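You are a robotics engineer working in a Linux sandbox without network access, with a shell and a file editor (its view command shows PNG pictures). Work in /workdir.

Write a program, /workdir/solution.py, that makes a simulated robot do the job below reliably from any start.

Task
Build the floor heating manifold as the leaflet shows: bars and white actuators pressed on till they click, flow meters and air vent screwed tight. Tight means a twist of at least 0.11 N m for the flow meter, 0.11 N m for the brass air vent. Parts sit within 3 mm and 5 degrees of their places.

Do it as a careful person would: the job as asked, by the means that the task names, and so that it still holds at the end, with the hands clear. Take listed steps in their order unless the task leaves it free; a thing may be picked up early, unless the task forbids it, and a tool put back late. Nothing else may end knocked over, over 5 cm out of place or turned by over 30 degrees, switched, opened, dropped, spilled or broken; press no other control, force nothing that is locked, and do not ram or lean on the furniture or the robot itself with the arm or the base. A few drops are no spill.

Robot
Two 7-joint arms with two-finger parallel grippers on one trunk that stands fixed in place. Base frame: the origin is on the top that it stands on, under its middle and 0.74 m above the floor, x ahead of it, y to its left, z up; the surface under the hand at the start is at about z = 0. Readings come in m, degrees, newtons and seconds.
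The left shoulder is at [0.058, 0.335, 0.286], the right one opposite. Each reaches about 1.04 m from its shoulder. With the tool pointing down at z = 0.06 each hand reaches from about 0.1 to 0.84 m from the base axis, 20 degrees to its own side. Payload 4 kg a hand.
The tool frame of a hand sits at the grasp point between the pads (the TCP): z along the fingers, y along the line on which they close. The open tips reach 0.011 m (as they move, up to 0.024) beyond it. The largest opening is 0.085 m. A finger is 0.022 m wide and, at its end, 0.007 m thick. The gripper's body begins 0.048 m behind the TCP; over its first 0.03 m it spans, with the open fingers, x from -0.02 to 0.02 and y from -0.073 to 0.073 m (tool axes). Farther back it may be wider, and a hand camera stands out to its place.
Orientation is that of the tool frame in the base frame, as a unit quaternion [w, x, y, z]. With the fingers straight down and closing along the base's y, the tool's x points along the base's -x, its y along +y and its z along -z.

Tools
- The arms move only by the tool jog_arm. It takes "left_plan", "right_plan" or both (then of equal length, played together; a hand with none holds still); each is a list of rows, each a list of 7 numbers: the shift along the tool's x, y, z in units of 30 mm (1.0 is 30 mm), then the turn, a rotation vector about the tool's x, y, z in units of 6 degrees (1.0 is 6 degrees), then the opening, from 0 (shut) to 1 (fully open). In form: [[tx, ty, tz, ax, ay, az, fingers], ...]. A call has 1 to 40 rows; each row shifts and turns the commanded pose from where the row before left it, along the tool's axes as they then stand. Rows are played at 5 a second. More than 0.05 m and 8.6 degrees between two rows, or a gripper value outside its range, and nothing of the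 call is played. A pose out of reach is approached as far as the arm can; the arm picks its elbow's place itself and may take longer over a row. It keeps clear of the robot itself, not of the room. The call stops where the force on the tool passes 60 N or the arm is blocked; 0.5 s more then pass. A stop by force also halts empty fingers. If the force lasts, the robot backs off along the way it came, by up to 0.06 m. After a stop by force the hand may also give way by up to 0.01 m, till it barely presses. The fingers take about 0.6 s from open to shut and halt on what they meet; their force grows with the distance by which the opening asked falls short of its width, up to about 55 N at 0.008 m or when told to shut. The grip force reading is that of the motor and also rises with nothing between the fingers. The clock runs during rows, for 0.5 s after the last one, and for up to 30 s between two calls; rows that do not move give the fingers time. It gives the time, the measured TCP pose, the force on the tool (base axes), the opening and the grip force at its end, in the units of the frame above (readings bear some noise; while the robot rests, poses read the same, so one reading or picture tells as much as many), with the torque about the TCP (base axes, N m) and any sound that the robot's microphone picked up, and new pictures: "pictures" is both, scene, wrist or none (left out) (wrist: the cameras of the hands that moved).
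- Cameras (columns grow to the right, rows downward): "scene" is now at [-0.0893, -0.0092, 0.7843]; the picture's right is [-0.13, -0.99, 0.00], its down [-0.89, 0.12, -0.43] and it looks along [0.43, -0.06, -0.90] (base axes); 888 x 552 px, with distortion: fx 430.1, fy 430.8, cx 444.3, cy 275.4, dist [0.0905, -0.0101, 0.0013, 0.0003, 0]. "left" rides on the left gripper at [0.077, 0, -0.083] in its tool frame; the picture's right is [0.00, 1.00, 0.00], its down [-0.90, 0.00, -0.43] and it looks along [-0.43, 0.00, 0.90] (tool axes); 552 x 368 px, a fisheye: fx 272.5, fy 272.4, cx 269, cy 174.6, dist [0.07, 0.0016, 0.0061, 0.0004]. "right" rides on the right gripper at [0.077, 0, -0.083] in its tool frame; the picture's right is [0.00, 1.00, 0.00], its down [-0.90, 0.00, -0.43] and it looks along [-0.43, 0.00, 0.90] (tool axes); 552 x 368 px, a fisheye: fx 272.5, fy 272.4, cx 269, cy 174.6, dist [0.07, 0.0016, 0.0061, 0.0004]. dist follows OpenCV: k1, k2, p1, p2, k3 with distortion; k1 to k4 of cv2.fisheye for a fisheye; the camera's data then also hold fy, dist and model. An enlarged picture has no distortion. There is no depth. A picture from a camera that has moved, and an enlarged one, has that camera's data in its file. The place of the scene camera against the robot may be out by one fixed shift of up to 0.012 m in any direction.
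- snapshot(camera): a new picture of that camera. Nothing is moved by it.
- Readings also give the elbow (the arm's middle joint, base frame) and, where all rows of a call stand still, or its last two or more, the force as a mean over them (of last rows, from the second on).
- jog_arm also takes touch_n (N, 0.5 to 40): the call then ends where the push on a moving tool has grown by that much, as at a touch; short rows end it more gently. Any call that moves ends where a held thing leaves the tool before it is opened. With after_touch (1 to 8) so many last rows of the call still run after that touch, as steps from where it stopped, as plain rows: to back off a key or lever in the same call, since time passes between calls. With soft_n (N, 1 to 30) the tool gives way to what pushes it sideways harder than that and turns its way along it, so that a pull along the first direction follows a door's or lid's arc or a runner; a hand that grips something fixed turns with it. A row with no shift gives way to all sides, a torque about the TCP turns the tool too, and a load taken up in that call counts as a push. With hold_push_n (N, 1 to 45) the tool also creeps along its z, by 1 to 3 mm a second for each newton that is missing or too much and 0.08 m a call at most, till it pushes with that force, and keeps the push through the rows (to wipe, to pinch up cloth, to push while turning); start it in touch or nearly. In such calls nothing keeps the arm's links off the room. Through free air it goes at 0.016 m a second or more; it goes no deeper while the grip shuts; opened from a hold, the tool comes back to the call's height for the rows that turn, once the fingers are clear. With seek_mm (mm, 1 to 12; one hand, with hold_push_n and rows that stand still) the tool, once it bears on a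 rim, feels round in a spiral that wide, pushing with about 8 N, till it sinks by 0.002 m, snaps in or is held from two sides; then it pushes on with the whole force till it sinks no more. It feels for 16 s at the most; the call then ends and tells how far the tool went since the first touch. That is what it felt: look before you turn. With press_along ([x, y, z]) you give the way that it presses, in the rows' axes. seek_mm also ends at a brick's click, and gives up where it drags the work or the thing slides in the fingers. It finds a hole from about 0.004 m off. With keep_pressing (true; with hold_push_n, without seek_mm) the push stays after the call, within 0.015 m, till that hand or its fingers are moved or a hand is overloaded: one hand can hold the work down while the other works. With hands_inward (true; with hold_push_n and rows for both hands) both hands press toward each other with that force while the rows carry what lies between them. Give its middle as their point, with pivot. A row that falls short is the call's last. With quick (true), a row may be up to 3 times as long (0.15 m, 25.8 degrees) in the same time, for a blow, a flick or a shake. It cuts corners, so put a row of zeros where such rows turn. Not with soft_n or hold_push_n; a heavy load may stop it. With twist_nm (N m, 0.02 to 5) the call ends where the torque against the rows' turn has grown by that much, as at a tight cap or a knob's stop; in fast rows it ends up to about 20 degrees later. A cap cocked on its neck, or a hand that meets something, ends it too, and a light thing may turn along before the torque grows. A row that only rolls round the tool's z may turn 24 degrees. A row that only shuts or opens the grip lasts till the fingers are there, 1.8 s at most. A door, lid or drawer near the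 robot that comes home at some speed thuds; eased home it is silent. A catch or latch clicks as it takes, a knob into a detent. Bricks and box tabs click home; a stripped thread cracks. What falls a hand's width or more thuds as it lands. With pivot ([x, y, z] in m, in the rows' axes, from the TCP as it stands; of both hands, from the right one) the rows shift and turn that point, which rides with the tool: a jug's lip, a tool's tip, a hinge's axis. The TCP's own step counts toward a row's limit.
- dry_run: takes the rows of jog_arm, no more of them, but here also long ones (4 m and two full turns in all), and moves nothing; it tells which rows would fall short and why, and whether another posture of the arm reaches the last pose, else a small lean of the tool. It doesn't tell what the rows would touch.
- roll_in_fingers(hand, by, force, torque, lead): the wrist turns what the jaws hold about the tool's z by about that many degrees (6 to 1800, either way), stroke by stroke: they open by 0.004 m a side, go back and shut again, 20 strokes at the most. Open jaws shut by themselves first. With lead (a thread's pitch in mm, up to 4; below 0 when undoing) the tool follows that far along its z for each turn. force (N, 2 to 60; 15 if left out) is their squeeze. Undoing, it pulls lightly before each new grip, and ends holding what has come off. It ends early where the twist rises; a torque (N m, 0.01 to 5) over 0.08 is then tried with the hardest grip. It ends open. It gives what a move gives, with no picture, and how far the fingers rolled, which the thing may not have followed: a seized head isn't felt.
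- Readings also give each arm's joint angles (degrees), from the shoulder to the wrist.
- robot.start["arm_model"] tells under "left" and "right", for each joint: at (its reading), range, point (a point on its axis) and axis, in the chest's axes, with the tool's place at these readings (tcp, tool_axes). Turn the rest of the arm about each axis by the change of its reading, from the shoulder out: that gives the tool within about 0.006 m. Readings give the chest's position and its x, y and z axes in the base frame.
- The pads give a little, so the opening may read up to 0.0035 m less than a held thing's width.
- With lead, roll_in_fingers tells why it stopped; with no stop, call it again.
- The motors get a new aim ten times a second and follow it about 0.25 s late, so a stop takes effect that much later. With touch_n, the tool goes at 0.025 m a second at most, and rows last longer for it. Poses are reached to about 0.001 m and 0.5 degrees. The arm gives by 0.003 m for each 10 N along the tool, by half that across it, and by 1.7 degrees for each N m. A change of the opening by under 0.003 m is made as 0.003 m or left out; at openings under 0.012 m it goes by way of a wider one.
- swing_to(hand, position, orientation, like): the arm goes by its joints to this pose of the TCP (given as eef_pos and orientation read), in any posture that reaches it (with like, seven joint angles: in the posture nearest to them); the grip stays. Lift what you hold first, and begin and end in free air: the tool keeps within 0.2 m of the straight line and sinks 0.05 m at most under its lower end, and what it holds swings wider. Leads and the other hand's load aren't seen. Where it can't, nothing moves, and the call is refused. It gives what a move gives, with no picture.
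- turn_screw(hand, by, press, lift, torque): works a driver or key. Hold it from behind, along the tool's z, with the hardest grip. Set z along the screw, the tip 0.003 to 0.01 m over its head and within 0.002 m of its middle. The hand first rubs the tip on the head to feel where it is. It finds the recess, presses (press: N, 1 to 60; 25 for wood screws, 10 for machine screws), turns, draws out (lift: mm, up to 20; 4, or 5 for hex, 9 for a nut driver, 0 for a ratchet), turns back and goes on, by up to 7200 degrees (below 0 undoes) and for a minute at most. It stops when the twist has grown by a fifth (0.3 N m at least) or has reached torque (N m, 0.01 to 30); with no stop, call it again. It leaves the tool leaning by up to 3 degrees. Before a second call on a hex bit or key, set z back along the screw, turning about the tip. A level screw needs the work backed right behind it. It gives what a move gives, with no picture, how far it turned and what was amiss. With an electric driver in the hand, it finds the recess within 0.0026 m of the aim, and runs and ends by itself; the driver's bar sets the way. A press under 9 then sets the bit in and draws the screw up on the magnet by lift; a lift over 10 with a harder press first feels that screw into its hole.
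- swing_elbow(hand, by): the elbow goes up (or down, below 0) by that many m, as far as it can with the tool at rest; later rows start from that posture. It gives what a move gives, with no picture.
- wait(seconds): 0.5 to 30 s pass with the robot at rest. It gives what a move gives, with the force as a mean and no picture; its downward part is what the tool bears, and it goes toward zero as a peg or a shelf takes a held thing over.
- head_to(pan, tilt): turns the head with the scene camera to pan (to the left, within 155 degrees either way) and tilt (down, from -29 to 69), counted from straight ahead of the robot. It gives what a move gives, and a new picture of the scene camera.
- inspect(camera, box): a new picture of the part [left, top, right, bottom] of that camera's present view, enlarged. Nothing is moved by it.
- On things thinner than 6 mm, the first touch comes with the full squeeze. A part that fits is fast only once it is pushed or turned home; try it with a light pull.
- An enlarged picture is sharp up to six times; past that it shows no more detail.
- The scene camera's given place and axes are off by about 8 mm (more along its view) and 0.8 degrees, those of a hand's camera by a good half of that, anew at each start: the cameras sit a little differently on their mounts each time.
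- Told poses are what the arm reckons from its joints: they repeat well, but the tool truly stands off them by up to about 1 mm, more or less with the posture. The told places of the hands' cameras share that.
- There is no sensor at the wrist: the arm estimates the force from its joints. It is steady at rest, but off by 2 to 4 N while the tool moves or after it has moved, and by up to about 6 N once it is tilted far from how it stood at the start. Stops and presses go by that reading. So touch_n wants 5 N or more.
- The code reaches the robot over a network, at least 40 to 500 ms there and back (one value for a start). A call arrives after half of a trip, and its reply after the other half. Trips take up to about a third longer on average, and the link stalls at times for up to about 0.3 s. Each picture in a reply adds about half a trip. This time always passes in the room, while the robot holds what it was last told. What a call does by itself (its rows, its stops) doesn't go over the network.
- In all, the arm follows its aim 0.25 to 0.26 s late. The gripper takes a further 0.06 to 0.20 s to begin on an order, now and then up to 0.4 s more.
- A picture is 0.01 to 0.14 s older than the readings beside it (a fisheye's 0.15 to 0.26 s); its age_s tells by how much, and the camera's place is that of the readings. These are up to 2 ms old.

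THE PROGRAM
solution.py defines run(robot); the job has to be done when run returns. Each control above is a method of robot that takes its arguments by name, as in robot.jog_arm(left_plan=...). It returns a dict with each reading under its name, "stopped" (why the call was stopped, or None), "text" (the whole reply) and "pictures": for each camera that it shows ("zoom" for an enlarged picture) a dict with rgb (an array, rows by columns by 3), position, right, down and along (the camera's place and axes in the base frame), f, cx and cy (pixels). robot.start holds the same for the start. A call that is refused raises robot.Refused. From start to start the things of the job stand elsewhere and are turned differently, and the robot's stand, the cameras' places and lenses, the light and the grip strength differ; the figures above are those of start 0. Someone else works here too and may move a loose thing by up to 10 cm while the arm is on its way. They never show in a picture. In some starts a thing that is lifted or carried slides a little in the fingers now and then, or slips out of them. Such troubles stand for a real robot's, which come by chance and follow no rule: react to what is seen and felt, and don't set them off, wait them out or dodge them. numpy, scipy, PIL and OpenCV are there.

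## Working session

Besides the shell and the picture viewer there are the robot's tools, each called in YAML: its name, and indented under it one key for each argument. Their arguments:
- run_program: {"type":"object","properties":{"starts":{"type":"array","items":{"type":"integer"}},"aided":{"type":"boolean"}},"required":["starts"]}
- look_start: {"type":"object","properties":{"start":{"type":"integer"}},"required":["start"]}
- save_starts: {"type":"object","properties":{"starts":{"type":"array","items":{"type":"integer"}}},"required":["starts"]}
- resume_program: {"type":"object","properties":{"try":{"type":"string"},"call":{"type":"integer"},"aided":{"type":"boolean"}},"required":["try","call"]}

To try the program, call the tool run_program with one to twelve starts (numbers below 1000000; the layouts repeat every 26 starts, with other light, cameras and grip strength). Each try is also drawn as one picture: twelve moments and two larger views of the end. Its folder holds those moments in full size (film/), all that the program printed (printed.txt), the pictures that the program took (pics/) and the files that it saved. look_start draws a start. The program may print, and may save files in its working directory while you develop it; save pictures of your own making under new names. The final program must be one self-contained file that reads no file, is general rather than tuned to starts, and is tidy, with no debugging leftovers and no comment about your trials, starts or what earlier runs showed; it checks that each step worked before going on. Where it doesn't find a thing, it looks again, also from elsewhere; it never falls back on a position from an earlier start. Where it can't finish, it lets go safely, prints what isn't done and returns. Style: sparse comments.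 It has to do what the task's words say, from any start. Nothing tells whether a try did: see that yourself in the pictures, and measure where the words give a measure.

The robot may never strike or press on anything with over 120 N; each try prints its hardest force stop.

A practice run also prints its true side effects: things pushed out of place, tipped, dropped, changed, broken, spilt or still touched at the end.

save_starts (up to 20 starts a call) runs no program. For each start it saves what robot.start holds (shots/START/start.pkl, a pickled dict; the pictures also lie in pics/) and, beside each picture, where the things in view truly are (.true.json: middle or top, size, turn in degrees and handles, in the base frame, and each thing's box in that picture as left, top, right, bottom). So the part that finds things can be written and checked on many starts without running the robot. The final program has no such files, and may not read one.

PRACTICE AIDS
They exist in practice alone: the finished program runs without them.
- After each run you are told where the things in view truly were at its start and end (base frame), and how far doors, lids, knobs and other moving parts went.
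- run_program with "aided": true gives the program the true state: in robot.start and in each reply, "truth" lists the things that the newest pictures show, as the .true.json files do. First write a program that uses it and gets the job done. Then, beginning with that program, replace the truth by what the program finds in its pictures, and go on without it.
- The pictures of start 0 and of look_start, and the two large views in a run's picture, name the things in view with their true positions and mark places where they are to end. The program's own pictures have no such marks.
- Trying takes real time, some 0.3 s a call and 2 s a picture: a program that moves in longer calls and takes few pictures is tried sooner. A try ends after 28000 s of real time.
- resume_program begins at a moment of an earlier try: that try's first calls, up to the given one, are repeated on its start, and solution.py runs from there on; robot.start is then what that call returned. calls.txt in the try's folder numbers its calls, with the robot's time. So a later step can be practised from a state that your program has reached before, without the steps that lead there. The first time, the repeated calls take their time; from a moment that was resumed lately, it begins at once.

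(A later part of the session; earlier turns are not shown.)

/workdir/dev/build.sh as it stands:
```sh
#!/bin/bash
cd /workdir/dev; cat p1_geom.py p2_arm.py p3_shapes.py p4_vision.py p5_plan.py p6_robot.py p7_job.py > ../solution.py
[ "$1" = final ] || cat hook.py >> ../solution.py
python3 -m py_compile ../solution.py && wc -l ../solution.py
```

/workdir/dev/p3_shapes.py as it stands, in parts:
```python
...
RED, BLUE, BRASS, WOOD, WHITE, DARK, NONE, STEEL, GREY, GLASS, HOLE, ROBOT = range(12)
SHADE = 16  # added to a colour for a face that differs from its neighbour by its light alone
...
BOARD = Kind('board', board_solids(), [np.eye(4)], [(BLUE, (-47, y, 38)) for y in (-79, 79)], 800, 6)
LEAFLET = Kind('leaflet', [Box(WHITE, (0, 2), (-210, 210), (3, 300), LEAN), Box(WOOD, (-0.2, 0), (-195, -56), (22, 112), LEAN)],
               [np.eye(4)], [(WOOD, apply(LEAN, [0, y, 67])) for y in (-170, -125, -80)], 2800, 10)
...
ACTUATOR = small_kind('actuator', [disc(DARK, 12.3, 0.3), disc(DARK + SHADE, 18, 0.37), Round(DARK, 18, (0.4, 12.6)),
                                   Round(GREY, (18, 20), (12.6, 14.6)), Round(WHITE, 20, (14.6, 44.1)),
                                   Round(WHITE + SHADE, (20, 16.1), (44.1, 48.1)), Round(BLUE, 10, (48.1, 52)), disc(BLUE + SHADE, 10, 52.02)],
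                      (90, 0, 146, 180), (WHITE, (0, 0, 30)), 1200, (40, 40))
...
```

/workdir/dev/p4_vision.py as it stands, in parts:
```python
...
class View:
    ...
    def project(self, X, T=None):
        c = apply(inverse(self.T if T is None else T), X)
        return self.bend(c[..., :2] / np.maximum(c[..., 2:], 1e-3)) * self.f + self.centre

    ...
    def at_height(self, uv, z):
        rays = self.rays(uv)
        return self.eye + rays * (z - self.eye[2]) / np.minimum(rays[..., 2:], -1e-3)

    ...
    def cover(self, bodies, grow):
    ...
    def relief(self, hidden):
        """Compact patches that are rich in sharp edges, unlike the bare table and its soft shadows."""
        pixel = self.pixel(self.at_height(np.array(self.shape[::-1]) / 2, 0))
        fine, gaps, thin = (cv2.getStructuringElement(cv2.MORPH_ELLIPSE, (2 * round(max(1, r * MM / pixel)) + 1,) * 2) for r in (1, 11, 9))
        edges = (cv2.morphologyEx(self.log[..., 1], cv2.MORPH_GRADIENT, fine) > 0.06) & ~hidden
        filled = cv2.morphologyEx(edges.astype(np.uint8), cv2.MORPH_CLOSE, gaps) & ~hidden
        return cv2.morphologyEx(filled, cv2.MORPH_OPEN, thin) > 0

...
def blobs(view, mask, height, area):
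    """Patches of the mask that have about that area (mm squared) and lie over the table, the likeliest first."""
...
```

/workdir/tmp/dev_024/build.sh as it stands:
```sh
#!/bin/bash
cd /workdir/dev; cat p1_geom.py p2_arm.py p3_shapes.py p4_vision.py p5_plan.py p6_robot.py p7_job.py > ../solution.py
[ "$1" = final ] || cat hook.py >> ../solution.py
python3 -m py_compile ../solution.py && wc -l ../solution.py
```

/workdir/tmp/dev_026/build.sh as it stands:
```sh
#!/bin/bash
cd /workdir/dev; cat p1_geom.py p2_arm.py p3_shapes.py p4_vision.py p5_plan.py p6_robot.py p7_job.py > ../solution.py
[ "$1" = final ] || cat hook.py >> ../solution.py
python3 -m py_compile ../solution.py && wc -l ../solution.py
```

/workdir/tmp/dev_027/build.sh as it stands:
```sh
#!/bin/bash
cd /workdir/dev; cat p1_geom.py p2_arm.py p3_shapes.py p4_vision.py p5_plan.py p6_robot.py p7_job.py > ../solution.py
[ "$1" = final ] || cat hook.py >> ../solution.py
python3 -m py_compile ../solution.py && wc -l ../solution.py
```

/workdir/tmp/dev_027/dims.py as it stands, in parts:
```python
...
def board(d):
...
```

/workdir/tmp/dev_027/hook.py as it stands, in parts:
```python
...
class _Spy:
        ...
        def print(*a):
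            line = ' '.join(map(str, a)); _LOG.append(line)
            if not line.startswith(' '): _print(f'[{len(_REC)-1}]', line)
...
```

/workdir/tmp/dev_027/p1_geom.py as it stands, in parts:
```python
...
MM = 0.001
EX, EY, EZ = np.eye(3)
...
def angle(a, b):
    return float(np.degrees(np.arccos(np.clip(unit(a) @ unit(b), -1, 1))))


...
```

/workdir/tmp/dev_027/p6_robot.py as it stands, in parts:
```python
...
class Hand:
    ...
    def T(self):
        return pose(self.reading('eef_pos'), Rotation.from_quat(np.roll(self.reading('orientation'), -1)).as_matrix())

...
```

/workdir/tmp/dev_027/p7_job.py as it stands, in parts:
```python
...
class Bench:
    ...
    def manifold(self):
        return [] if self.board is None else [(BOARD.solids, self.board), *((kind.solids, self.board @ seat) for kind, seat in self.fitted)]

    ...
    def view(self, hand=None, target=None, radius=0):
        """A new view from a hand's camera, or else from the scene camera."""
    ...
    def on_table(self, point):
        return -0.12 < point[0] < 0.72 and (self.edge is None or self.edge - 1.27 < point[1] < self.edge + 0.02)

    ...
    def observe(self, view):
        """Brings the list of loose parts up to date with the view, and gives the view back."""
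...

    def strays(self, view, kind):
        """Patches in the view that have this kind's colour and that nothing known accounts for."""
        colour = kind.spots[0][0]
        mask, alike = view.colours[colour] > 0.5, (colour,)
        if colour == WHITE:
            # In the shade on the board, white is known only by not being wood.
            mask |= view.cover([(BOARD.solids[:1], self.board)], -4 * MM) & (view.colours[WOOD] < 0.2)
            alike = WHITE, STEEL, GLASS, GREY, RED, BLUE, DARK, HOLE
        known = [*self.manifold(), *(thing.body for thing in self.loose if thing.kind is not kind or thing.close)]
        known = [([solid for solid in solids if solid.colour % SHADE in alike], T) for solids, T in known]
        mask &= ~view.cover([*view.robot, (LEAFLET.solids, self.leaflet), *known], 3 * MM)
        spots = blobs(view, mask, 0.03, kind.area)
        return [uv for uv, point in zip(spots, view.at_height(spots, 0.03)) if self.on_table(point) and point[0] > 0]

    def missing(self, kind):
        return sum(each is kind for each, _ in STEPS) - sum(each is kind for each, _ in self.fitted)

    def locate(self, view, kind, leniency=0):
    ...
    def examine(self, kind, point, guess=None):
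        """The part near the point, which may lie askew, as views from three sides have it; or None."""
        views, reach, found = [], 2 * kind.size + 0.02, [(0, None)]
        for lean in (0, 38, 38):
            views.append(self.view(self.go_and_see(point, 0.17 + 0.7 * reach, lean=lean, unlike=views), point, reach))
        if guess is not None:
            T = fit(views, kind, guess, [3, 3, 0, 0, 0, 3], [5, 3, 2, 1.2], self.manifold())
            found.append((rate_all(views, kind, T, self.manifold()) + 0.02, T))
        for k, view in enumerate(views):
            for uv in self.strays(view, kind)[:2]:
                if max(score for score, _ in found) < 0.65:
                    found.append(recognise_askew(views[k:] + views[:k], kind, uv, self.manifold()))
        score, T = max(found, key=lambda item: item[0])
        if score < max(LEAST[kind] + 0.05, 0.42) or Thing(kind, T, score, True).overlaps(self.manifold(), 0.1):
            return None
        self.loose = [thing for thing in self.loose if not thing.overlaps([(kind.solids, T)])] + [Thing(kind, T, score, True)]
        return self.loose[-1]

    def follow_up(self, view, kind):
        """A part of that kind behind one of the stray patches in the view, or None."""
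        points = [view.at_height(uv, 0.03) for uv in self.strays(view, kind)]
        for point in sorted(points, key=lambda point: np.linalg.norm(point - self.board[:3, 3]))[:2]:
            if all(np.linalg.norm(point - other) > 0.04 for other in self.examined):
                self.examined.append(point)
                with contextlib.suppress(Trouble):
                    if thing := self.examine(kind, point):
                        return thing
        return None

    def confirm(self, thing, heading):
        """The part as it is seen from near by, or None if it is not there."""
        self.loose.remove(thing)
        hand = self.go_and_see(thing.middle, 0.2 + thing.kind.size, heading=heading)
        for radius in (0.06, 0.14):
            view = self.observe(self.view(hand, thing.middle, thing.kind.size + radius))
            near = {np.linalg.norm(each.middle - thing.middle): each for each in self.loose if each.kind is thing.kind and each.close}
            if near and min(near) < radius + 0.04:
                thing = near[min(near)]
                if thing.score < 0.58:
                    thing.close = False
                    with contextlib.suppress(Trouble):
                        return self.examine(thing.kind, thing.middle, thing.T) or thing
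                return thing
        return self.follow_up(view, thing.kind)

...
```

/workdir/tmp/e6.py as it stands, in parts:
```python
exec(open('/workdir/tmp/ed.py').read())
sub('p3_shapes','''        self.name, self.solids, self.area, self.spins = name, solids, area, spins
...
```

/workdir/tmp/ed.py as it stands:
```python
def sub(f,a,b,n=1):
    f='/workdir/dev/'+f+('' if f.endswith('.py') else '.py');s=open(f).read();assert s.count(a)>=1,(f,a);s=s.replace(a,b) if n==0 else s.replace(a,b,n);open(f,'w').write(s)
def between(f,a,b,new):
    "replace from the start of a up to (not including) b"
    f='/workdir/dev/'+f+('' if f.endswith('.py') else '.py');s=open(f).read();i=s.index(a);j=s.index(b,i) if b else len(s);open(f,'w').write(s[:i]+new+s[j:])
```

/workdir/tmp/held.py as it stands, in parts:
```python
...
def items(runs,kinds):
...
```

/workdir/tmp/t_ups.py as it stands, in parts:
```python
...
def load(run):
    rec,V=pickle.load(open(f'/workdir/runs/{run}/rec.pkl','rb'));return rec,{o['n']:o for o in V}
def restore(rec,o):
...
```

```bash
cd /workdir; cat > tmp/e7.py <<'EOF'
exec(open('/workdir/tmp/ed.py').read())
between('p7_job','    def strays(self, view, kind):','    def missing(self, kind):','''    def strays(self, view, kind):
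        """Patches in the view that may be of this kind and that nothing known accounts for."""
        colour = kind.spots[0][0]
        masks, alike = [view.colours[colour] > 0.5], (colour,)
        fixed = [*view.robot, (LEAFLET.solids, self.leaflet)]
        known = [*self.manifold(), *(thing.body for thing in self.loose if thing.kind is not kind or thing.close)]
        if colour == WHITE:
            # In the shade on the board, white is known only by not being wood; upside down, a part shows hardly any.
            masks[0] |= view.cover([(BOARD.solids[:1], self.board)], -4 * MM) & (view.colours[WOOD] < 0.2)
            masks.append(view.relief(view.cover([*fixed, *known], 5 * MM)))
            alike = WHITE, STEEL, GLASS, GREY, RED, BLUE, DARK, HOLE
        known = [([solid for solid in solids if solid.colour % SHADE in alike], T) for solids, T in known]
        hidden = view.cover([*fixed, *known], 3 * MM)
        spots = np.vstack([blobs(view, mask & ~hidden, 0.03, kind.area) for mask in masks])
        return [uv for uv, point in zip(spots, view.at_height(spots, 0.03)) if self.on_table(point) and point[0] > 0]

''')
sub('p7_job','''            for uv in self.strays(view, kind)[:2]:
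''','''            for uv in sorted(self.strays(view, kind), key=lambda uv: np.linalg.norm(uv - view.project(point)))[:3]:
''')
between('p7_job','    def follow_up(self, view, kind):','    def confirm(self','''    def follow_up(self, view, kind):
        """A part of that kind behind one of the stray patches in the view, or None."""
        points, most = [view.at_height(uv, 0.03) for uv in self.strays(view, kind)], len(self.examined) + 2
        for point in sorted(points, key=lambda point: np.linalg.norm(point - self.board[:3, 3])):
            if len(self.examined) < most and all(np.linalg.norm(point - other) > 0.04 for other in self.examined):
                self.examined.append(point)
                with contextlib.suppress(Trouble):
                    if thing := self.examine(kind, point):
                        return thing
        return None

''')
EOF
python3 tmp/e7.py; dev/build.sh
cat > tmp/t_ups3.py <<'EOF'
exec(open('/workdir/tmp/t_ups.py').read().split("if __name__")[0])
rec,V=load('029_start5006');t=[t for t in V[1293]['truth'] if t['tilt']>170][0]
print([ (n,o['by']) for n,o in V.items() if 1270<n<1300])
for n in (400,443,493,496,516,539,592,1283,1288,1291,1293):
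    o=V[n];j,v=restore(rec,o);j.edge=.63
    t0=time.time();j.observe(v);dt=time.time()-t0
    st=j.strays(v,ACTUATOR)
    print(n,o['by'],f'{dt:.1f}s',[(x.kind.name,round(x.score,2),round(angle(x.T[:3,2],EZ)),((x.middle-t['centre'])*1000).round().tolist()) for x in j.loose if x.kind is ACTUATOR],'strays',[((v.at_height(uv,.03)-t['centre'])[:2]*1000).round().tolist() for uv in st])
views=[restore(rec,V[n])[1] for n in (1288,1291,1293)]
j,_=restore(rec,V[1293]);j.edge=.63
it=iter(views);j.go_and_see=lambda *a,**k:None;j.view=lambda *a:next(it)
t0=time.time();r=j.examine(ACTUATOR,np.array([.0591,-.2399,.03]));print(time.time()-t0)
print(r and (r.score,angle(r.T[:3,2],EZ),(r.middle-t['centre'])*1000))
EOF
OPENBLAS_NUM_THREADS=1 python3 tmp/t_ups3.py 2>&1 | grep -v '^  \[\|^        ' | cut -c1-260
```

```text
2112 ../solution.py
[(1273, 'examine'), (1278, 'examine'), (1283, 'examine'), (1288, 'examine'), (1291, 'examine'), (1293, 'examine')]
400 look_over 0.0s [] strays [[-1.0, -2.0], [213.0, -384.0]]
443 look_over 1.1s [('actuator', np.float32(0.43), 90, [156.0, -71.0, -6.0])] strays [[152.0, -72.0], [-5.0, 3.0], [147.0, -55.0], [555.0, 836.0]]
493 look_over 1.1s [] strays [[6.0, 8.0]]
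496 look_over 0.4s [] strays [[138.0, -422.0]]
516 look_over 0.0s [] strays [[2.0, -2.0]]
539 look_over 1.1s [] strays [[285.0, 59.0], [591.0, 840.0], [537.0, 364.0], [597.0, 354.0], [446.0, 432.0]]
592 look_over 0.0s [] strays [[1.0, -2.0]]
1283 examine 0.0s [] strays [[3.0, 12.0]]
1288 examine 0.4s [] strays [[-13.0, 5.0], [1.0, 3.0]]
1291 examine 0.4s [] strays [[5.0, -1.0]]
1293 examine 0.4s [] strays [[5.0, -1.0]]
18.263068199157715
(np.float64(0.5811831951141357), 179.90457273063953, array([ 0.4, -0.2,  0.3]))
```

```bash
cd /workdir; ls runs | tr '\n' ' ' | cut -c1-1500; cat > tmp/t_reg.py <<'EOF'
exec(open('/workdir/tmp/t_ups.py').read().split("if __name__")[0])
import glob,builtins
P=builtins.print
def print(*a): pass
runs=sorted(os.path.basename(p) for p in glob.glob('/workdir/runs/029_*'))[int(sys.argv[1])::2]
for run in runs:
    rec,V=load(run);good=ph=flip=0;ns=0
    for n,o in V.items():
        if o['by'] not in('confirm','look_over','set_up') or o['board'] is None or o['leaflet'] is None or not o['truth']: continue
        j,v=restore(rec,o);j.edge=None
        j.missing=lambda k:k is ACTUATOR
        j.observe(v)
        tr=[t for t in o['truth'] if t['name']=='valve actuator']
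        for x in j.loose:
            t=min(tr,key=lambda t:np.linalg.norm(x.middle-t['centre'])) if tr else None
            d=np.linalg.norm(x.middle-t['centre']) if t else 1
            tilt=angle(x.T[:3,2],EZ)
            if d>.03:
                ph+=1
                if tilt>170: P(run,n,o['by'],'PHANTOM180',round(float(x.score),2),x.close,(x.middle*1000).round())
            elif abs(tilt-t['tilt'])>20:
                flip+=1;P(run,n,o['by'],'TILT',round(tilt),t['tilt'],round(float(x.score),2),x.close)
            else: good+=1
    P(run,'good',good,'phantoms',ph,'flips',flip,flush=True)
EOF
for i in 0 1; do OPENBLAS_NUM_THREADS=1 timeout 560 python3 tmp/t_reg.py $i > tmp/reg$i.txt 2>&1 & done; wait; cat tmp/reg0.txt tmp/reg1.txt | cut -c1-150 | head -70
```

```text
003_start10 004_start0 005_start0 006_start0 007_start0 008_start0 009_start0 010_start0 011_start0 012_start0 013_start2 014_start2 015_start0 015_start2 016_start0 016_start1 016_start2 016_start3 016_start4 016_start5 016_start7 016_start8 017_start3 018_start10 018_start11 018_start12 018_start13 018_start14 018_start15 018_start16 018_start3 018_start6 018_start9 019_start10 019_start12 019_start17 019_start18 019_start19 019_start20 019_start21 019_start22 019_start23 019_start24 020_start10 020_start12 020_start17 020_start20 020_start22 020_start25 021_start10 021_start12 021_start17 021_start20 021_start25 021_start3 022_start1 022_start12 022_start17 022_start22 022_start5 022_start7 023_start14 023_start3 024_start1000 024_start1001 024_start1002 024_start1003 024_start1004 024_start1005 024_start1006 024_start1007 024_start1008 024_start1009 025_start1004 025_start1006 025_start1009 026_start1004 026_start1010 026_start1011 026_start1012 026_start1013 026_start1014 026_start1015 026_start1016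 026_start1017 026_start1018 026_start1019 026_start1020 029_start5002 029_start5003 029_start5006 029_start5008 029_start5009 029_start5012 029_start5017 029_start5020 029_start5023 029_start5026 029_start5028 029_start5035 
029_start5002 108 look_over TILT 146 90 0.34 False
029_start5002 good 8 phantoms 3 flips 1
029_start5006 38 set_up TILT 146 90 0.42 False
029_start5006 good 8 phantoms 5 flips 1
029_start5009 good 6 phantoms 2 flips 0
029_start5017 39 set_up TILT 146 90 0.33 False
029_start5017 good 11 phantoms 2 flips 1
029_start5023 96 look_over TILT 146 90 0.31 False
029_start5023 good 9 phantoms 7 flips 1
029_start5028 good 9 phantoms 1 flips 0
029_start5003 good 7 phantoms 1 flips 0
029_start5008 good 7 phantoms 0 flips 0
029_start5012 good 18 phantoms 7 flips 0
029_start5020 36 set_up TILT 146 90 0.62 False
029_start5020 good 7 phantoms 4 flips 1
029_start5026 354 confirm TILT 146 90 0.43 True
029_start5026 good 8 phantoms 1 flips 1
029_start5035 36 set_up TILT 146 90 0.45 False
029_start5035 good 5 phantoms 2 flips 1
```

```bash
cd /workdir; cp solution.py tmp/dev_030; (OPENBLAS_NUM_THREADS=1 timeout 560 python3 dev/fake.py 4 2>&1 | grep -hv takes | tail -5 | cut -c1-170)
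```

```text
layout 4 edge 0.66
  calls 365 swing s 287 time 87 carry n 64 [ 87. 117. 166. 181.]
```

run_program:
  starts: [1021,1022,1023,1024,1025,1026,1027,1028,1029,1030,1031,1032]
  aided: false

```text
start 1021: the program ran to its end; ended at 1462 s after 496 calls; force stops 0; side effects: none; picture: runs/030_start1021/film.png
truly, at the start (base frame, m): red manifold bar middle [0.439, 0.212, 0.018], turned -82.0 degrees; blue manifold bar middle [0.411, -0.618, 0.018], turned -145.0 degrees; flow meter middle [0.249, 0.126, 0.012], turned -134.0 degrees; valve actuator middle [0.328, -0.429, 0.02], turned 40.0 degrees; flow meter middle [0.207, 0.03, 0.012], turned 57.0 degrees; valve actuator middle [0.171, -0.3, 0.02], turned 126.0 degrees; flow meter middle [0.351, 0.129, 0.012], turned 75.0 degrees; valve actuator middle [0.161, -0.55, 0.02], turned -25.0 degrees; brass air vent middle [0.104, 0.079, 0.015], turned 20.0 degrees; manifold leaflet middle [0.577, -0.154, 0.133], turned -91.0 degrees
truly, at the end (base frame, m): red manifold bar middle [0.342, -0.171, 0.052], turned -90.0 degrees; blue manifold bar middle [0.248, -0.171, 0.052], turned -90.0 degrees; flow meter middle [0.342, -0.175, 0.095], turned 33.0 degrees; valve actuator middle [0.248, -0.125, 0.092], turned -168.0 degrees; flow meter middle [0.342, -0.225, 0.095], turned 1.0 degrees; valve actuator middle [0.248, -0.175, 0.092], turned 132.0 degrees; flow meter middle [0.342, -0.125, 0.095], turned 15.0 degrees; valve actuator middle [0.248, -0.225, 0.092], turned 132.0 degrees; brass air vent middle [0.342, -0.277, 0.094], turned -59.0 degrees
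[496] The manifold is built.
[496] calls 496 cpu 215 wall 2510

start 1022: the program ran to its end; ended at 1824 s after 684 calls; force stops 0; side effects: none; picture: runs/030_start1022/film.png
truly, at the start (base frame, m): red manifold bar middle [0.44, 0.106, 0.018], turned 4.0 degrees; blue manifold bar middle [0.457, -0.453, 0.018], turned 6.0 degrees; flow meter middle [0.279, 0.175, 0.012], turned -84.0 degrees; valve actuator middle [0.172, -0.366, 0.02], turned 125.0 degrees; flow meter middle [0.082, 0.096, 0.012], turned 102.0 degrees; valve actuator middle [0.231, -0.644, 0.02], turned -139.0 degrees; flow meter middle [0.236, 0.056, 0.012], turned -159.0 degrees; valve actuator middle [0.177, -0.285, 0.02], turned -85.0 degrees; brass air vent middle [0.144, -0.014, 0.015], turned 28.0 degrees; manifold leaflet middle [0.537, -0.17, 0.133], turned -87.0 degrees
truly, at the end (base frame, m): red manifold bar middle [0.342, -0.171, 0.052], turned -90.0 degrees; blue manifold bar middle [0.248, -0.171, 0.052], turned -90.0 degrees; flow meter middle [0.342, -0.125, 0.095], turned -1.0 degrees; valve actuator middle [0.248, -0.175, 0.092], turned 127.0 degrees; flow meter middle [0.342, -0.225, 0.095], turned -10.0 degrees; valve actuator middle [0.248, -0.225, 0.092], turned -117.0 degrees; flow meter middle [0.342, -0.175, 0.095], turned 31.0 degrees; valve actuator middle [0.248, -0.125, 0.092], turned -95.0 degrees; brass air vent middle [0.342, -0.277, 0.094], turned -29.0 degrees
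[299] air vent: the air vent is not where it was
[439] actuator: the actuator slipped out of the fingers
[475] actuator: the actuator slipped out of the fingers
[494] actuator: the actuator slipped out of the fingers
[684] The manifold is built.
[684] calls 684 cpu 318 wall 3058

start 1023: the program ran to its end; ended at 1353 s after 464 calls; force stops 0; side effects: none; picture: runs/030_start1023/film.png
truly, at the start (base frame, m): red manifold bar middle [0.364, 0.116, 0.03], turned -95.0 degrees; blue manifold bar middle [0.233, -0.564, 0.018], turned -172.0 degrees; flow meter middle [0.436, 0.155, 0.012], turned 134.0 degrees; valve actuator middle [0.435, -0.259, 0.02], turned 94.0 degrees; flow meter middle [0.415, 0.344, 0.012], turned 72.0 degrees; valve actuator middle [0.522, -0.363, 0.02], turned -67.0 degrees; flow meter middle [0.162, 0.12, 0.012], turned -147.0 degrees; valve actuator middle [0.142, -0.225, 0.02], turned 92.0 degrees; brass air vent middle [0.19, -0.011, 0.015], turned 119.0 degrees; manifold leaflet middle [0.585, -0.081, 0.133], turned -91.0 degrees
truly, at the end (base frame, m): red manifold bar middle [0.342, -0.171, 0.052], turned -90.0 degrees; blue manifold bar middle [0.248, -0.171, 0.052], turned -90.0 degrees; flow meter middle [0.342, -0.125, 0.095], turned 13.0 degrees; valve actuator middle [0.248, -0.225, 0.092], turned 59.0 degrees; flow meter middle [0.342, -0.175, 0.095], turned 150.0 degrees; valve actuator middle [0.248, -0.125, 0.092], turned -180.0 degrees; flow meter middle [0.342, -0.225, 0.095], turned 65.0 degrees; valve actuator middle [0.248, -0.175, 0.092], turned 102.0 degrees; brass air vent middle [0.342, -0.277, 0.094], turned -10.0 degrees
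[464] The manifold is built.
[464] calls 464 cpu 197 wall 2319

start 1024: the program ran to its end; ended at 1680 s after 618 calls; force stops 0; side effects: none; picture: runs/030_start1024/film.png
truly, at the start (base frame, m): red manifold bar middle [0.369, 0.151, 0.018], turned 101.0 degrees; blue manifold bar middle [0.422, -0.566, 0.018], turned -52.0 degrees; flow meter middle [0.193, 0.071, 0.012], turned 37.0 degrees; valve actuator middle [0.082, -0.521, 0.02], turned -143.0 degrees; flow meter middle [0.555, 0.139, 0.012], turned 74.0 degrees; valve actuator middle [0.22, -0.352, 0.02], turned -57.0 degrees; flow meter middle [0.144, 0.159, 0.012], turned -114.0 degrees; valve actuator middle [0.182, -0.627, 0.02], turned -83.0 degrees; brass air vent middle [0.28, 0.167, 0.015], turned -71.0 degrees; manifold leaflet middle [0.603, -0.155, 0.133], turned -97.0 degrees
truly, at the end (base frame, m): red manifold bar middle [0.342, -0.171, 0.052], turned -90.0 degrees; blue manifold bar middle [0.248, -0.171, 0.052], turned -90.0 degrees; flow meter middle [0.342, -0.125, 0.095], turned 22.0 degrees; valve actuator middle [0.248, -0.175, 0.092], turned 78.0 degrees; flow meter middle [0.342, -0.175, 0.095], turned -125.0 degrees; valve actuator middle [0.248, -0.125, 0.092], turned 60.0 degrees; flow meter middle [0.342, -0.225, 0.095], turned -92.0 degrees; valve actuator middle [0.248, -0.225, 0.092], turned -120.0 degrees; brass air vent middle [0.342, -0.277, 0.094], turned -47.0 degrees
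[83] red bar: the red bar slipped out of the fingers
[183] flow meter: the flow meter slipped out of the fingers
[206] flow meter: the flow meter slipped out of the fingers
[351] flow meter: the flow meter slipped out of the fingers
[431] air vent: no way was found for the left hand
[618] The manifold is built.
[618] calls 618 cpu 262 wall 2838

start 1025: the program ran to its end; ended at 1534 s after 487 calls; force stops 0; side effects: none; picture: runs/030_start1025/film.png
truly, at the start (base frame, m): red manifold bar middle [0.419, 0.326, 0.018], turned -62.0 degrees; blue manifold bar middle [0.409, -0.385, 0.03], turned -90.0 degrees; flow meter middle [0.205, 0.326, 0.012], turned -169.0 degrees; valve actuator middle [0.278, -0.421, 0.02], turned 143.0 degrees; flow meter middle [0.332, 0.156, 0.012], turned -4.0 degrees; valve actuator middle [0.165, -0.167, 0.02], turned -155.0 degrees; flow meter middle [0.194, 0.39, 0.012], turned -97.0 degrees; valve actuator middle [0.093, -0.487, 0.02], turned 15.0 degrees; brass air vent middle [0.13, 0.187, 0.015], turned 33.0 degrees; manifold leaflet middle [0.559, -0.124, 0.133], turned -92.0 degrees
truly, at the end (base frame, m): red manifold bar middle [0.342, -0.071, 0.052], turned -90.0 degrees; blue manifold bar middle [0.248, -0.071, 0.052], turned -90.0 degrees; flow meter middle [0.342, -0.075, 0.095], turned -47.0 degrees; valve actuator middle [0.248, -0.025, 0.092], turned -47.0 degrees; flow meter middle [0.342, -0.125, 0.095], turned -170.0 degrees; valve actuator middle [0.248, -0.075, 0.092], turned -46.0 degrees; flow meter middle [0.342, -0.025, 0.095], turned -48.0 degrees; valve actuator middle [0.248, -0.125, 0.092], turned -64.0 degrees; brass air vent middle [0.342, -0.177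, 0.094], turned -58.0 degrees
[487] The manifold is built.
[487] calls 487 cpu 220 wall 2523

start 1026: the program ran to its end; ended at 1456 s after 528 calls; force stops 0; side effects: none; picture: runs/030_start1026/film.png
truly, at the start (base frame, m): red manifold bar middle [0.38, 0.114, 0.018], turned 178.0 degrees; blue manifold bar middle [0.29, -0.476, 0.018], turned -91.0 degrees; flow meter middle [0.129, 0.028, 0.012], turned -120.0 degrees; valve actuator middle [0.172, -0.279, 0.02], turned 161.0 degrees; flow meter middle [0.187, 0.116, 0.012], turned 160.0 degrees; valve actuator middle [0.281, -0.672, 0.02], turned 68.0 degrees; flow meter middle [0.119, 0.198, 0.012], turned 104.0 degrees; valve actuator middle [0.195, -0.498, 0.02], turned 151.0 degrees; brass air vent middle [0.23, 0.002, 0.015], turned -34.0 degrees; manifold leaflet middle [0.565, -0.223, 0.133], turned -79.0 degrees
truly, at the end (base frame, m): red manifold bar middle [0.342, -0.171, 0.052], turned -90.0 degrees; blue manifold bar middle [0.248, -0.171, 0.052], turned -90.0 degrees; flow meter middle [0.342, -0.175, 0.095], turned 86.0 degrees; valve actuator middle [0.248, -0.175, 0.092], turned 132.0 degrees; flow meter middle [0.342, -0.225, 0.095], turned 3.0 degrees; valve actuator middle [0.248, -0.225, 0.092], turned -120.0 degrees; flow meter middle [0.342, -0.125, 0.095], turned -3.0 degrees; valve actuator middle [0.248, -0.125, 0.092], turned -179.0 degrees; brass air vent middle [0.342, -0.277, 0.094], turned 21.0 degrees
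[528] The manifold is built.
[528] calls 528 cpu 243 wall 2522

start 1027: the program ran to its end; ended at 1562 s after 544 calls; force stops 0; side effects: none; picture: runs/030_start1027/film.png
truly, at the start (base frame, m): red manifold bar middle [0.473, 0.104, 0.018], turned -174.0 degrees; blue manifold bar middle [0.341, -0.572, 0.018], turned -106.0 degrees; flow meter middle [0.445, 0.238, 0.012], turned 22.0 degrees; valve actuator middle [0.195, -0.377, 0.02], turned -93.0 degrees; flow meter middle [0.201, 0.062, 0.012], turned -68.0 degrees; valve actuator middle [0.155, -0.473, 0.02], turned 123.0 degrees; flow meter middle [0.077, 0.178, 0.012], turned 143.0 degrees; valve actuator middle [0.171, -0.277, 0.02], turned 149.0 degrees; brass air vent middle [0.441, -0.113, 0.015], turned -106.0 degrees; manifold leaflet middle [0.6, -0.244, 0.133], turned -84.0 degrees
truly, at the end (base frame, m): red manifold bar middle [0.342, -0.171, 0.052], turned -90.0 degrees; blue manifold bar middle [0.248, -0.171, 0.052], turned -90.0 degrees; flow meter middle [0.342, -0.125, 0.095], turned 20.0 degrees; valve actuator middle [0.248, -0.125, 0.092], turned 155.0 degrees; flow meter middle [0.342, -0.175, 0.095], turned -1.0 degrees; valve actuator middle [0.248, -0.225, 0.092], turned 26.0 degrees; flow meter middle [0.342, -0.225, 0.095], turned 92.0 degrees; valve actuator middle [0.248, -0.175, 0.092], turned 131.0 degrees; brass air vent middle [0.342, -0.277, 0.094], turned -83.0 degrees
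[124] blue bar: the blue bar slipped out of the fingers
[344] air vent: the air vent slipped out of the fingers
[490] actuator: the actuator slipped out of the fingers
[544] The manifold is built.
[544] calls 544 cpu 249 wall 2639

start 1028: the program ran to its end; ended at 1333 s after 454 calls; force stops 0; side effects: none; picture: runs/030_start1028/film.png
truly, at the start (base frame, m): red manifold bar middle [0.317, 0.412, 0.018], turned 81.0 degrees; blue manifold bar middle [0.422, -0.377, 0.018], turned 10.0 degrees; flow meter middle [0.369, 0.224, 0.012], turned -158.0 degrees; valve actuator middle [0.078, -0.192, 0.02], turned 50.0 degrees; flow meter middle [0.133, 0.154, 0.012], turned -62.0 degrees; valve actuator middle [0.232, -0.269, 0.02], turned 40.0 degrees; flow meter middle [0.146, 0.443, 0.012], turned -97.0 degrees; valve actuator middle [0.351, -0.242, 0.02], turned 66.0 degrees; brass air vent middle [0.414, -0.033, 0.015], turned 77.0 degrees; manifold leaflet middle [0.603, 0.018, 0.133], turned -84.0 degrees
truly, at the end (base frame, m): red manifold bar middle [0.342, 0.029, 0.052], turned -90.0 degrees; blue manifold bar middle [0.248, 0.029, 0.052], turned -90.0 degrees; flow meter middle [0.342, -0.025, 0.095], turned -58.0 degrees; valve actuator middle [0.248, -0.025, 0.092], turned -60.0 degrees; flow meter middle [0.342, 0.025, 0.095], turned -54.0 degrees; valve actuator middle [0.248, 0.075, 0.092], turned -59.0 degrees; flow meter middle [0.342, 0.075, 0.095], turned -109.0 degrees; valve actuator middle [0.248, 0.025, 0.092], turned -90.0 degrees; brass air vent middle [0.342, -0.077, 0.094], turned 133.0 degrees
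[454] The manifold is built.
[454] calls 454 cpu 195 wall 2255

start 1029: the program ran to its end; ended at 1553 s after 512 calls; force stops 0; side effects: none; picture: runs/030_start1029/film.png
truly, at the start (base frame, m): red manifold bar middle [0.417, 0.16, 0.018], turned -21.0 degrees; blue manifold bar middle [0.481, -0.551, 0.018], turned 100.0 degrees; flow meter middle [0.159, -0.098, 0.012], turned -107.0 degrees; valve actuator middle [0.176, -0.598, 0.02], turned -160.0 degrees; flow meter middle [0.298, 0.035, 0.012], turned -28.0 degrees; valve actuator middle [0.196, -0.489, 0.02], turned -67.0 degrees; flow meter middle [0.183, 0.148, 0.012], turned -108.0 degrees; valve actuator middle [0.187, -0.69, 0.02], turned 98.0 degrees; brass air vent middle [0.117, -0.001, 0.015], turned 117.0 degrees; manifold leaflet middle [0.606, -0.155, 0.133], turned -97.0 degrees
truly, at the end (base frame, m): red manifold bar middle [0.342, -0.171, 0.052], turned -90.0 degrees; blue manifold bar middle [0.248, -0.171, 0.052], turned -90.0 degrees; flow meter middle [0.342, -0.225, 0.095], turned -100.0 degrees; valve actuator middle [0.248, -0.175, 0.092], turned -120.0 degrees; flow meter middle [0.342, -0.125, 0.095], turned 1.0 degrees; valve actuator middle [0.248, -0.125, 0.092], turned 17.0 degrees; flow meter middle [0.342, -0.175, 0.095], turned 31.0 degrees; valve actuator middle [0.248, -0.225, 0.092], turned -120.0 degrees; brass air vent middle [0.342, -0.277, 0.094], turned -8.0 degrees
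[512] The manifold is built.
[512] calls 512 cpu 223 wall 2602

start 1030: the program ran to its end; ended at 1789 s after 640 calls; force stops 0; side effects: none; picture: runs/030_start1030/film.png
truly, at the start (base frame, m): red manifold bar middle [0.369, -0.118, 0.018], turned -86.0 degrees; blue manifold bar middle [0.256, -0.456, 0.018], turned 169.0 degrees; flow meter middle [0.27, 0.143, 0.012], turned 130.0 degrees; valve actuator middle [0.399, -0.59, 0.02], turned 64.0 degrees; flow meter middle [0.334, 0.239, 0.012], turned 12.0 degrees; valve actuator middle [0.025, -0.453, 0.02], turned -44.0 degrees; flow meter middle [0.248, 0.056, 0.012], turned -78.0 degrees; valve actuator middle [0.218, -0.688, 0.02], turned 100.0 degrees; brass air vent middle [0.015, 0.109, 0.015], turned -88.0 degrees; manifold leaflet middle [0.538, -0.153, 0.133], turned -93.0 degrees
truly, at the end (base frame, m): red manifold bar middle [0.292, -0.221, 0.052], turned -90.0 degrees; blue manifold bar middle [0.198, -0.221, 0.052], turned -90.0 degrees; flow meter middle [0.292, -0.175, 0.095], turned -67.0 degrees; valve actuator middle [0.198, -0.225, 0.092], turned -120.0 degrees; flow meter middle [0.292, -0.275, 0.095], turned 122.0 degrees; valve actuator middle [0.198, -0.175, 0.092], turned 54.0 degrees; flow meter middle [0.292, -0.225, 0.095], turned -70.0 degrees; valve actuator middle [0.198, -0.275, 0.092], turned -176.0 degrees; brass air vent middle [0.292, -0.327, 0.094], turned 105.0 degrees
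[405] actuator: the actuator slipped out of the fingers
[531] actuator: the actuator is not where it was
[565] actuator: the actuator slipped out of the fingers
[640] The manifold is built.
[640] calls 640 cpu 305 wall 2936

start 1031: the program ran to its end; ended at 1537 s after 475 calls; force stops 0; side effects: none; picture: runs/030_start1031/film.png
truly, at the start (base frame, m): red manifold bar middle [0.313, 0.317, 0.018], turned 95.0 degrees; blue manifold bar middle [0.336, -0.491, 0.018], turned -88.0 degrees; flow meter middle [0.078, 0.102, 0.012], turned -84.0 degrees; valve actuator middle [0.434, -0.272, 0.02], turned 83.0 degrees; flow meter middle [0.126, -0.002, 0.012], turned 165.0 degrees; valve actuator middle [0.206, -0.252, 0.02], turned -19.0 degrees; flow meter middle [0.434, 0.224, 0.012], turned 80.0 degrees; valve actuator middle [0.071, -0.467, 0.02], turned -89.0 degrees; brass air vent middle [0.433, -0.008, 0.015], turned 166.0 degrees; manifold leaflet middle [0.583, 0.034, 0.133], turned -89.0 degrees
truly, at the end (base frame, m): red manifold bar middle [0.342, -0.071, 0.052], turned -90.0 degrees; blue manifold bar middle [0.248, -0.071, 0.052], turned -90.0 degrees; flow meter middle [0.342, -0.075, 0.095], turned -53.0 degrees; valve actuator middle [0.248, -0.075, 0.092], turned 60.0 degrees; flow meter middle [0.342, -0.125, 0.095], turned 3.0 degrees; valve actuator middle [0.248, -0.025, 0.092], turned 179.0 degrees; flow meter middle [0.342, -0.025, 0.095], turned 90.0 degrees; valve actuator middle [0.248, -0.125, 0.092], turned -120.0 degrees; brass air vent middle [0.342, -0.177, 0.094], turned 61.0 degrees
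[475] The manifold is built.
[475] calls 475 cpu 211 wall 2531

start 1032: the program ran to its end; ended at 1503 s after 472 calls; force stops 0; side effects: none; picture: runs/030_start1032/film.png
truly, at the start (base frame, m): red manifold bar middle [0.453, 0.065, 0.018], turned 16.0 degrees; blue manifold bar middle [0.313, -0.416, 0.018], turned -172.0 degrees; flow meter middle [0.346, 0.214, 0.012], turned 133.0 degrees; valve actuator middle [0.363, -0.561, 0.02], turned 58.0 degrees; flow meter middle [0.179, -0.061, 0.012], turned -74.0 degrees; valve actuator middle [0.294, -0.645, 0.02], turned 46.0 degrees; flow meter middle [0.452, 0.169, 0.012], turned -84.0 degrees; valve actuator middle [0.179, -0.539, 0.02], turned 129.0 degrees; brass air vent middle [0.417, -0.136, 0.015], turned 28.0 degrees; manifold leaflet middle [0.587, -0.277, 0.133], turned -97.0 degrees
truly, at the end (base frame, m): red manifold bar middle [0.342, -0.221, 0.052], turned -90.0 degrees; blue manifold bar middle [0.248, -0.221, 0.052], turned -90.0 degrees; flow meter middle [0.342, -0.225, 0.095], turned -46.0 degrees; valve actuator middle [0.248, -0.275, 0.092], turned -90.0 degrees; flow meter middle [0.342, -0.275, 0.095], turned 60.0 degrees; valve actuator middle [0.248, -0.225, 0.092], turned 90.0 degrees; flow meter middle [0.342, -0.175, 0.095], turned 110.0 degrees; valve actuator middle [0.248, -0.175, 0.092], turned 180.0 degrees; brass air vent middle [0.342, -0.327, 0.094], turned 152.0 degrees
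[472] The manifold is built.
[472] calls 472 cpu 208 wall 2518
```

```bash
cd /workdir; cmp solution.py tmp/dev_030 && echo same; grep -h -B3 -A2 'STUCK' runs/030_*/log.txt | cut -c1-200; echo; grep -h 'tighten\|roll_in_fingers' runs/030_start1024/log.txt | cut -c1-260 | head -14; ls runs/030_start1024
```

```text
same
  [429] 1228s cpu 0.1 travel right [340.1  61.2 109.8] z [ 0.   5.2 -8.5] q [ 38.  30.  -2. 121. -72.  24. -64.] cost 3.17 n 16
  [430] 1228s cpu 0.3 check_held right w 28.4 p [12.2 -0.4 13.9] axis [-57.2   0.7   3.7] score 0.72 
  [431] travel FAILED no way was found for the left hand
   STUCK from hand_over left ways 0 q [  4. -18.   0.  70.   3.  82.  -4.] gap [30.] [30.]
  [431] hand_over FAILED no way was found for the left hand
  [431] build FAILED no way was found for the left hand

      [279] roll_in_fingers fingers rolled: 720.0
      [280] roll_in_fingers fingers rolled: 393.0 stopped: the twist at the wrist rose to the torque asked for
  [280] 748s cpu 0.1 tighten [ 341.6 -125.4  124.4] q [ 46.  42. -21.  83.  17.  58.  34.]
      [326] roll_in_fingers fingers rolled: 720.0
      [327] roll_in_fingers fingers rolled: 386.0 stopped: the twist at the wrist rose to the torque asked for
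  [327] 919s cpu 0.1 tighten [ 343.1 -174.7  122.4] q [ 70.  25.  56. 127. -33.  43. -94.]
      [406] roll_in_fingers fingers rolled: 720.0
      [407] roll_in_fingers fingers rolled: 395.0 stopped: the twist at the wrist rose to the torque asked for
  [407] 1177s cpu 0.1 tighten [ 341.8 -225.2  121.9] q [ 58.  53. -11.  58.  10.  70.  22.]
      [463] roll_in_fingers fingers rolled: 720.0
      [464] roll_in_fingers fingers rolled: 393.0 stopped: the twist at the wrist rose to the torque asked for
  [464] 1392s cpu 0.1 tighten [ 341.7 -277.7  122.9] q [63. 60. -6. 42.  6. 79. 11.]
calls.txt
film
film.png
log.txt
pics
printed.txt
rec.pkl
solution.py
stuck.pkl
```

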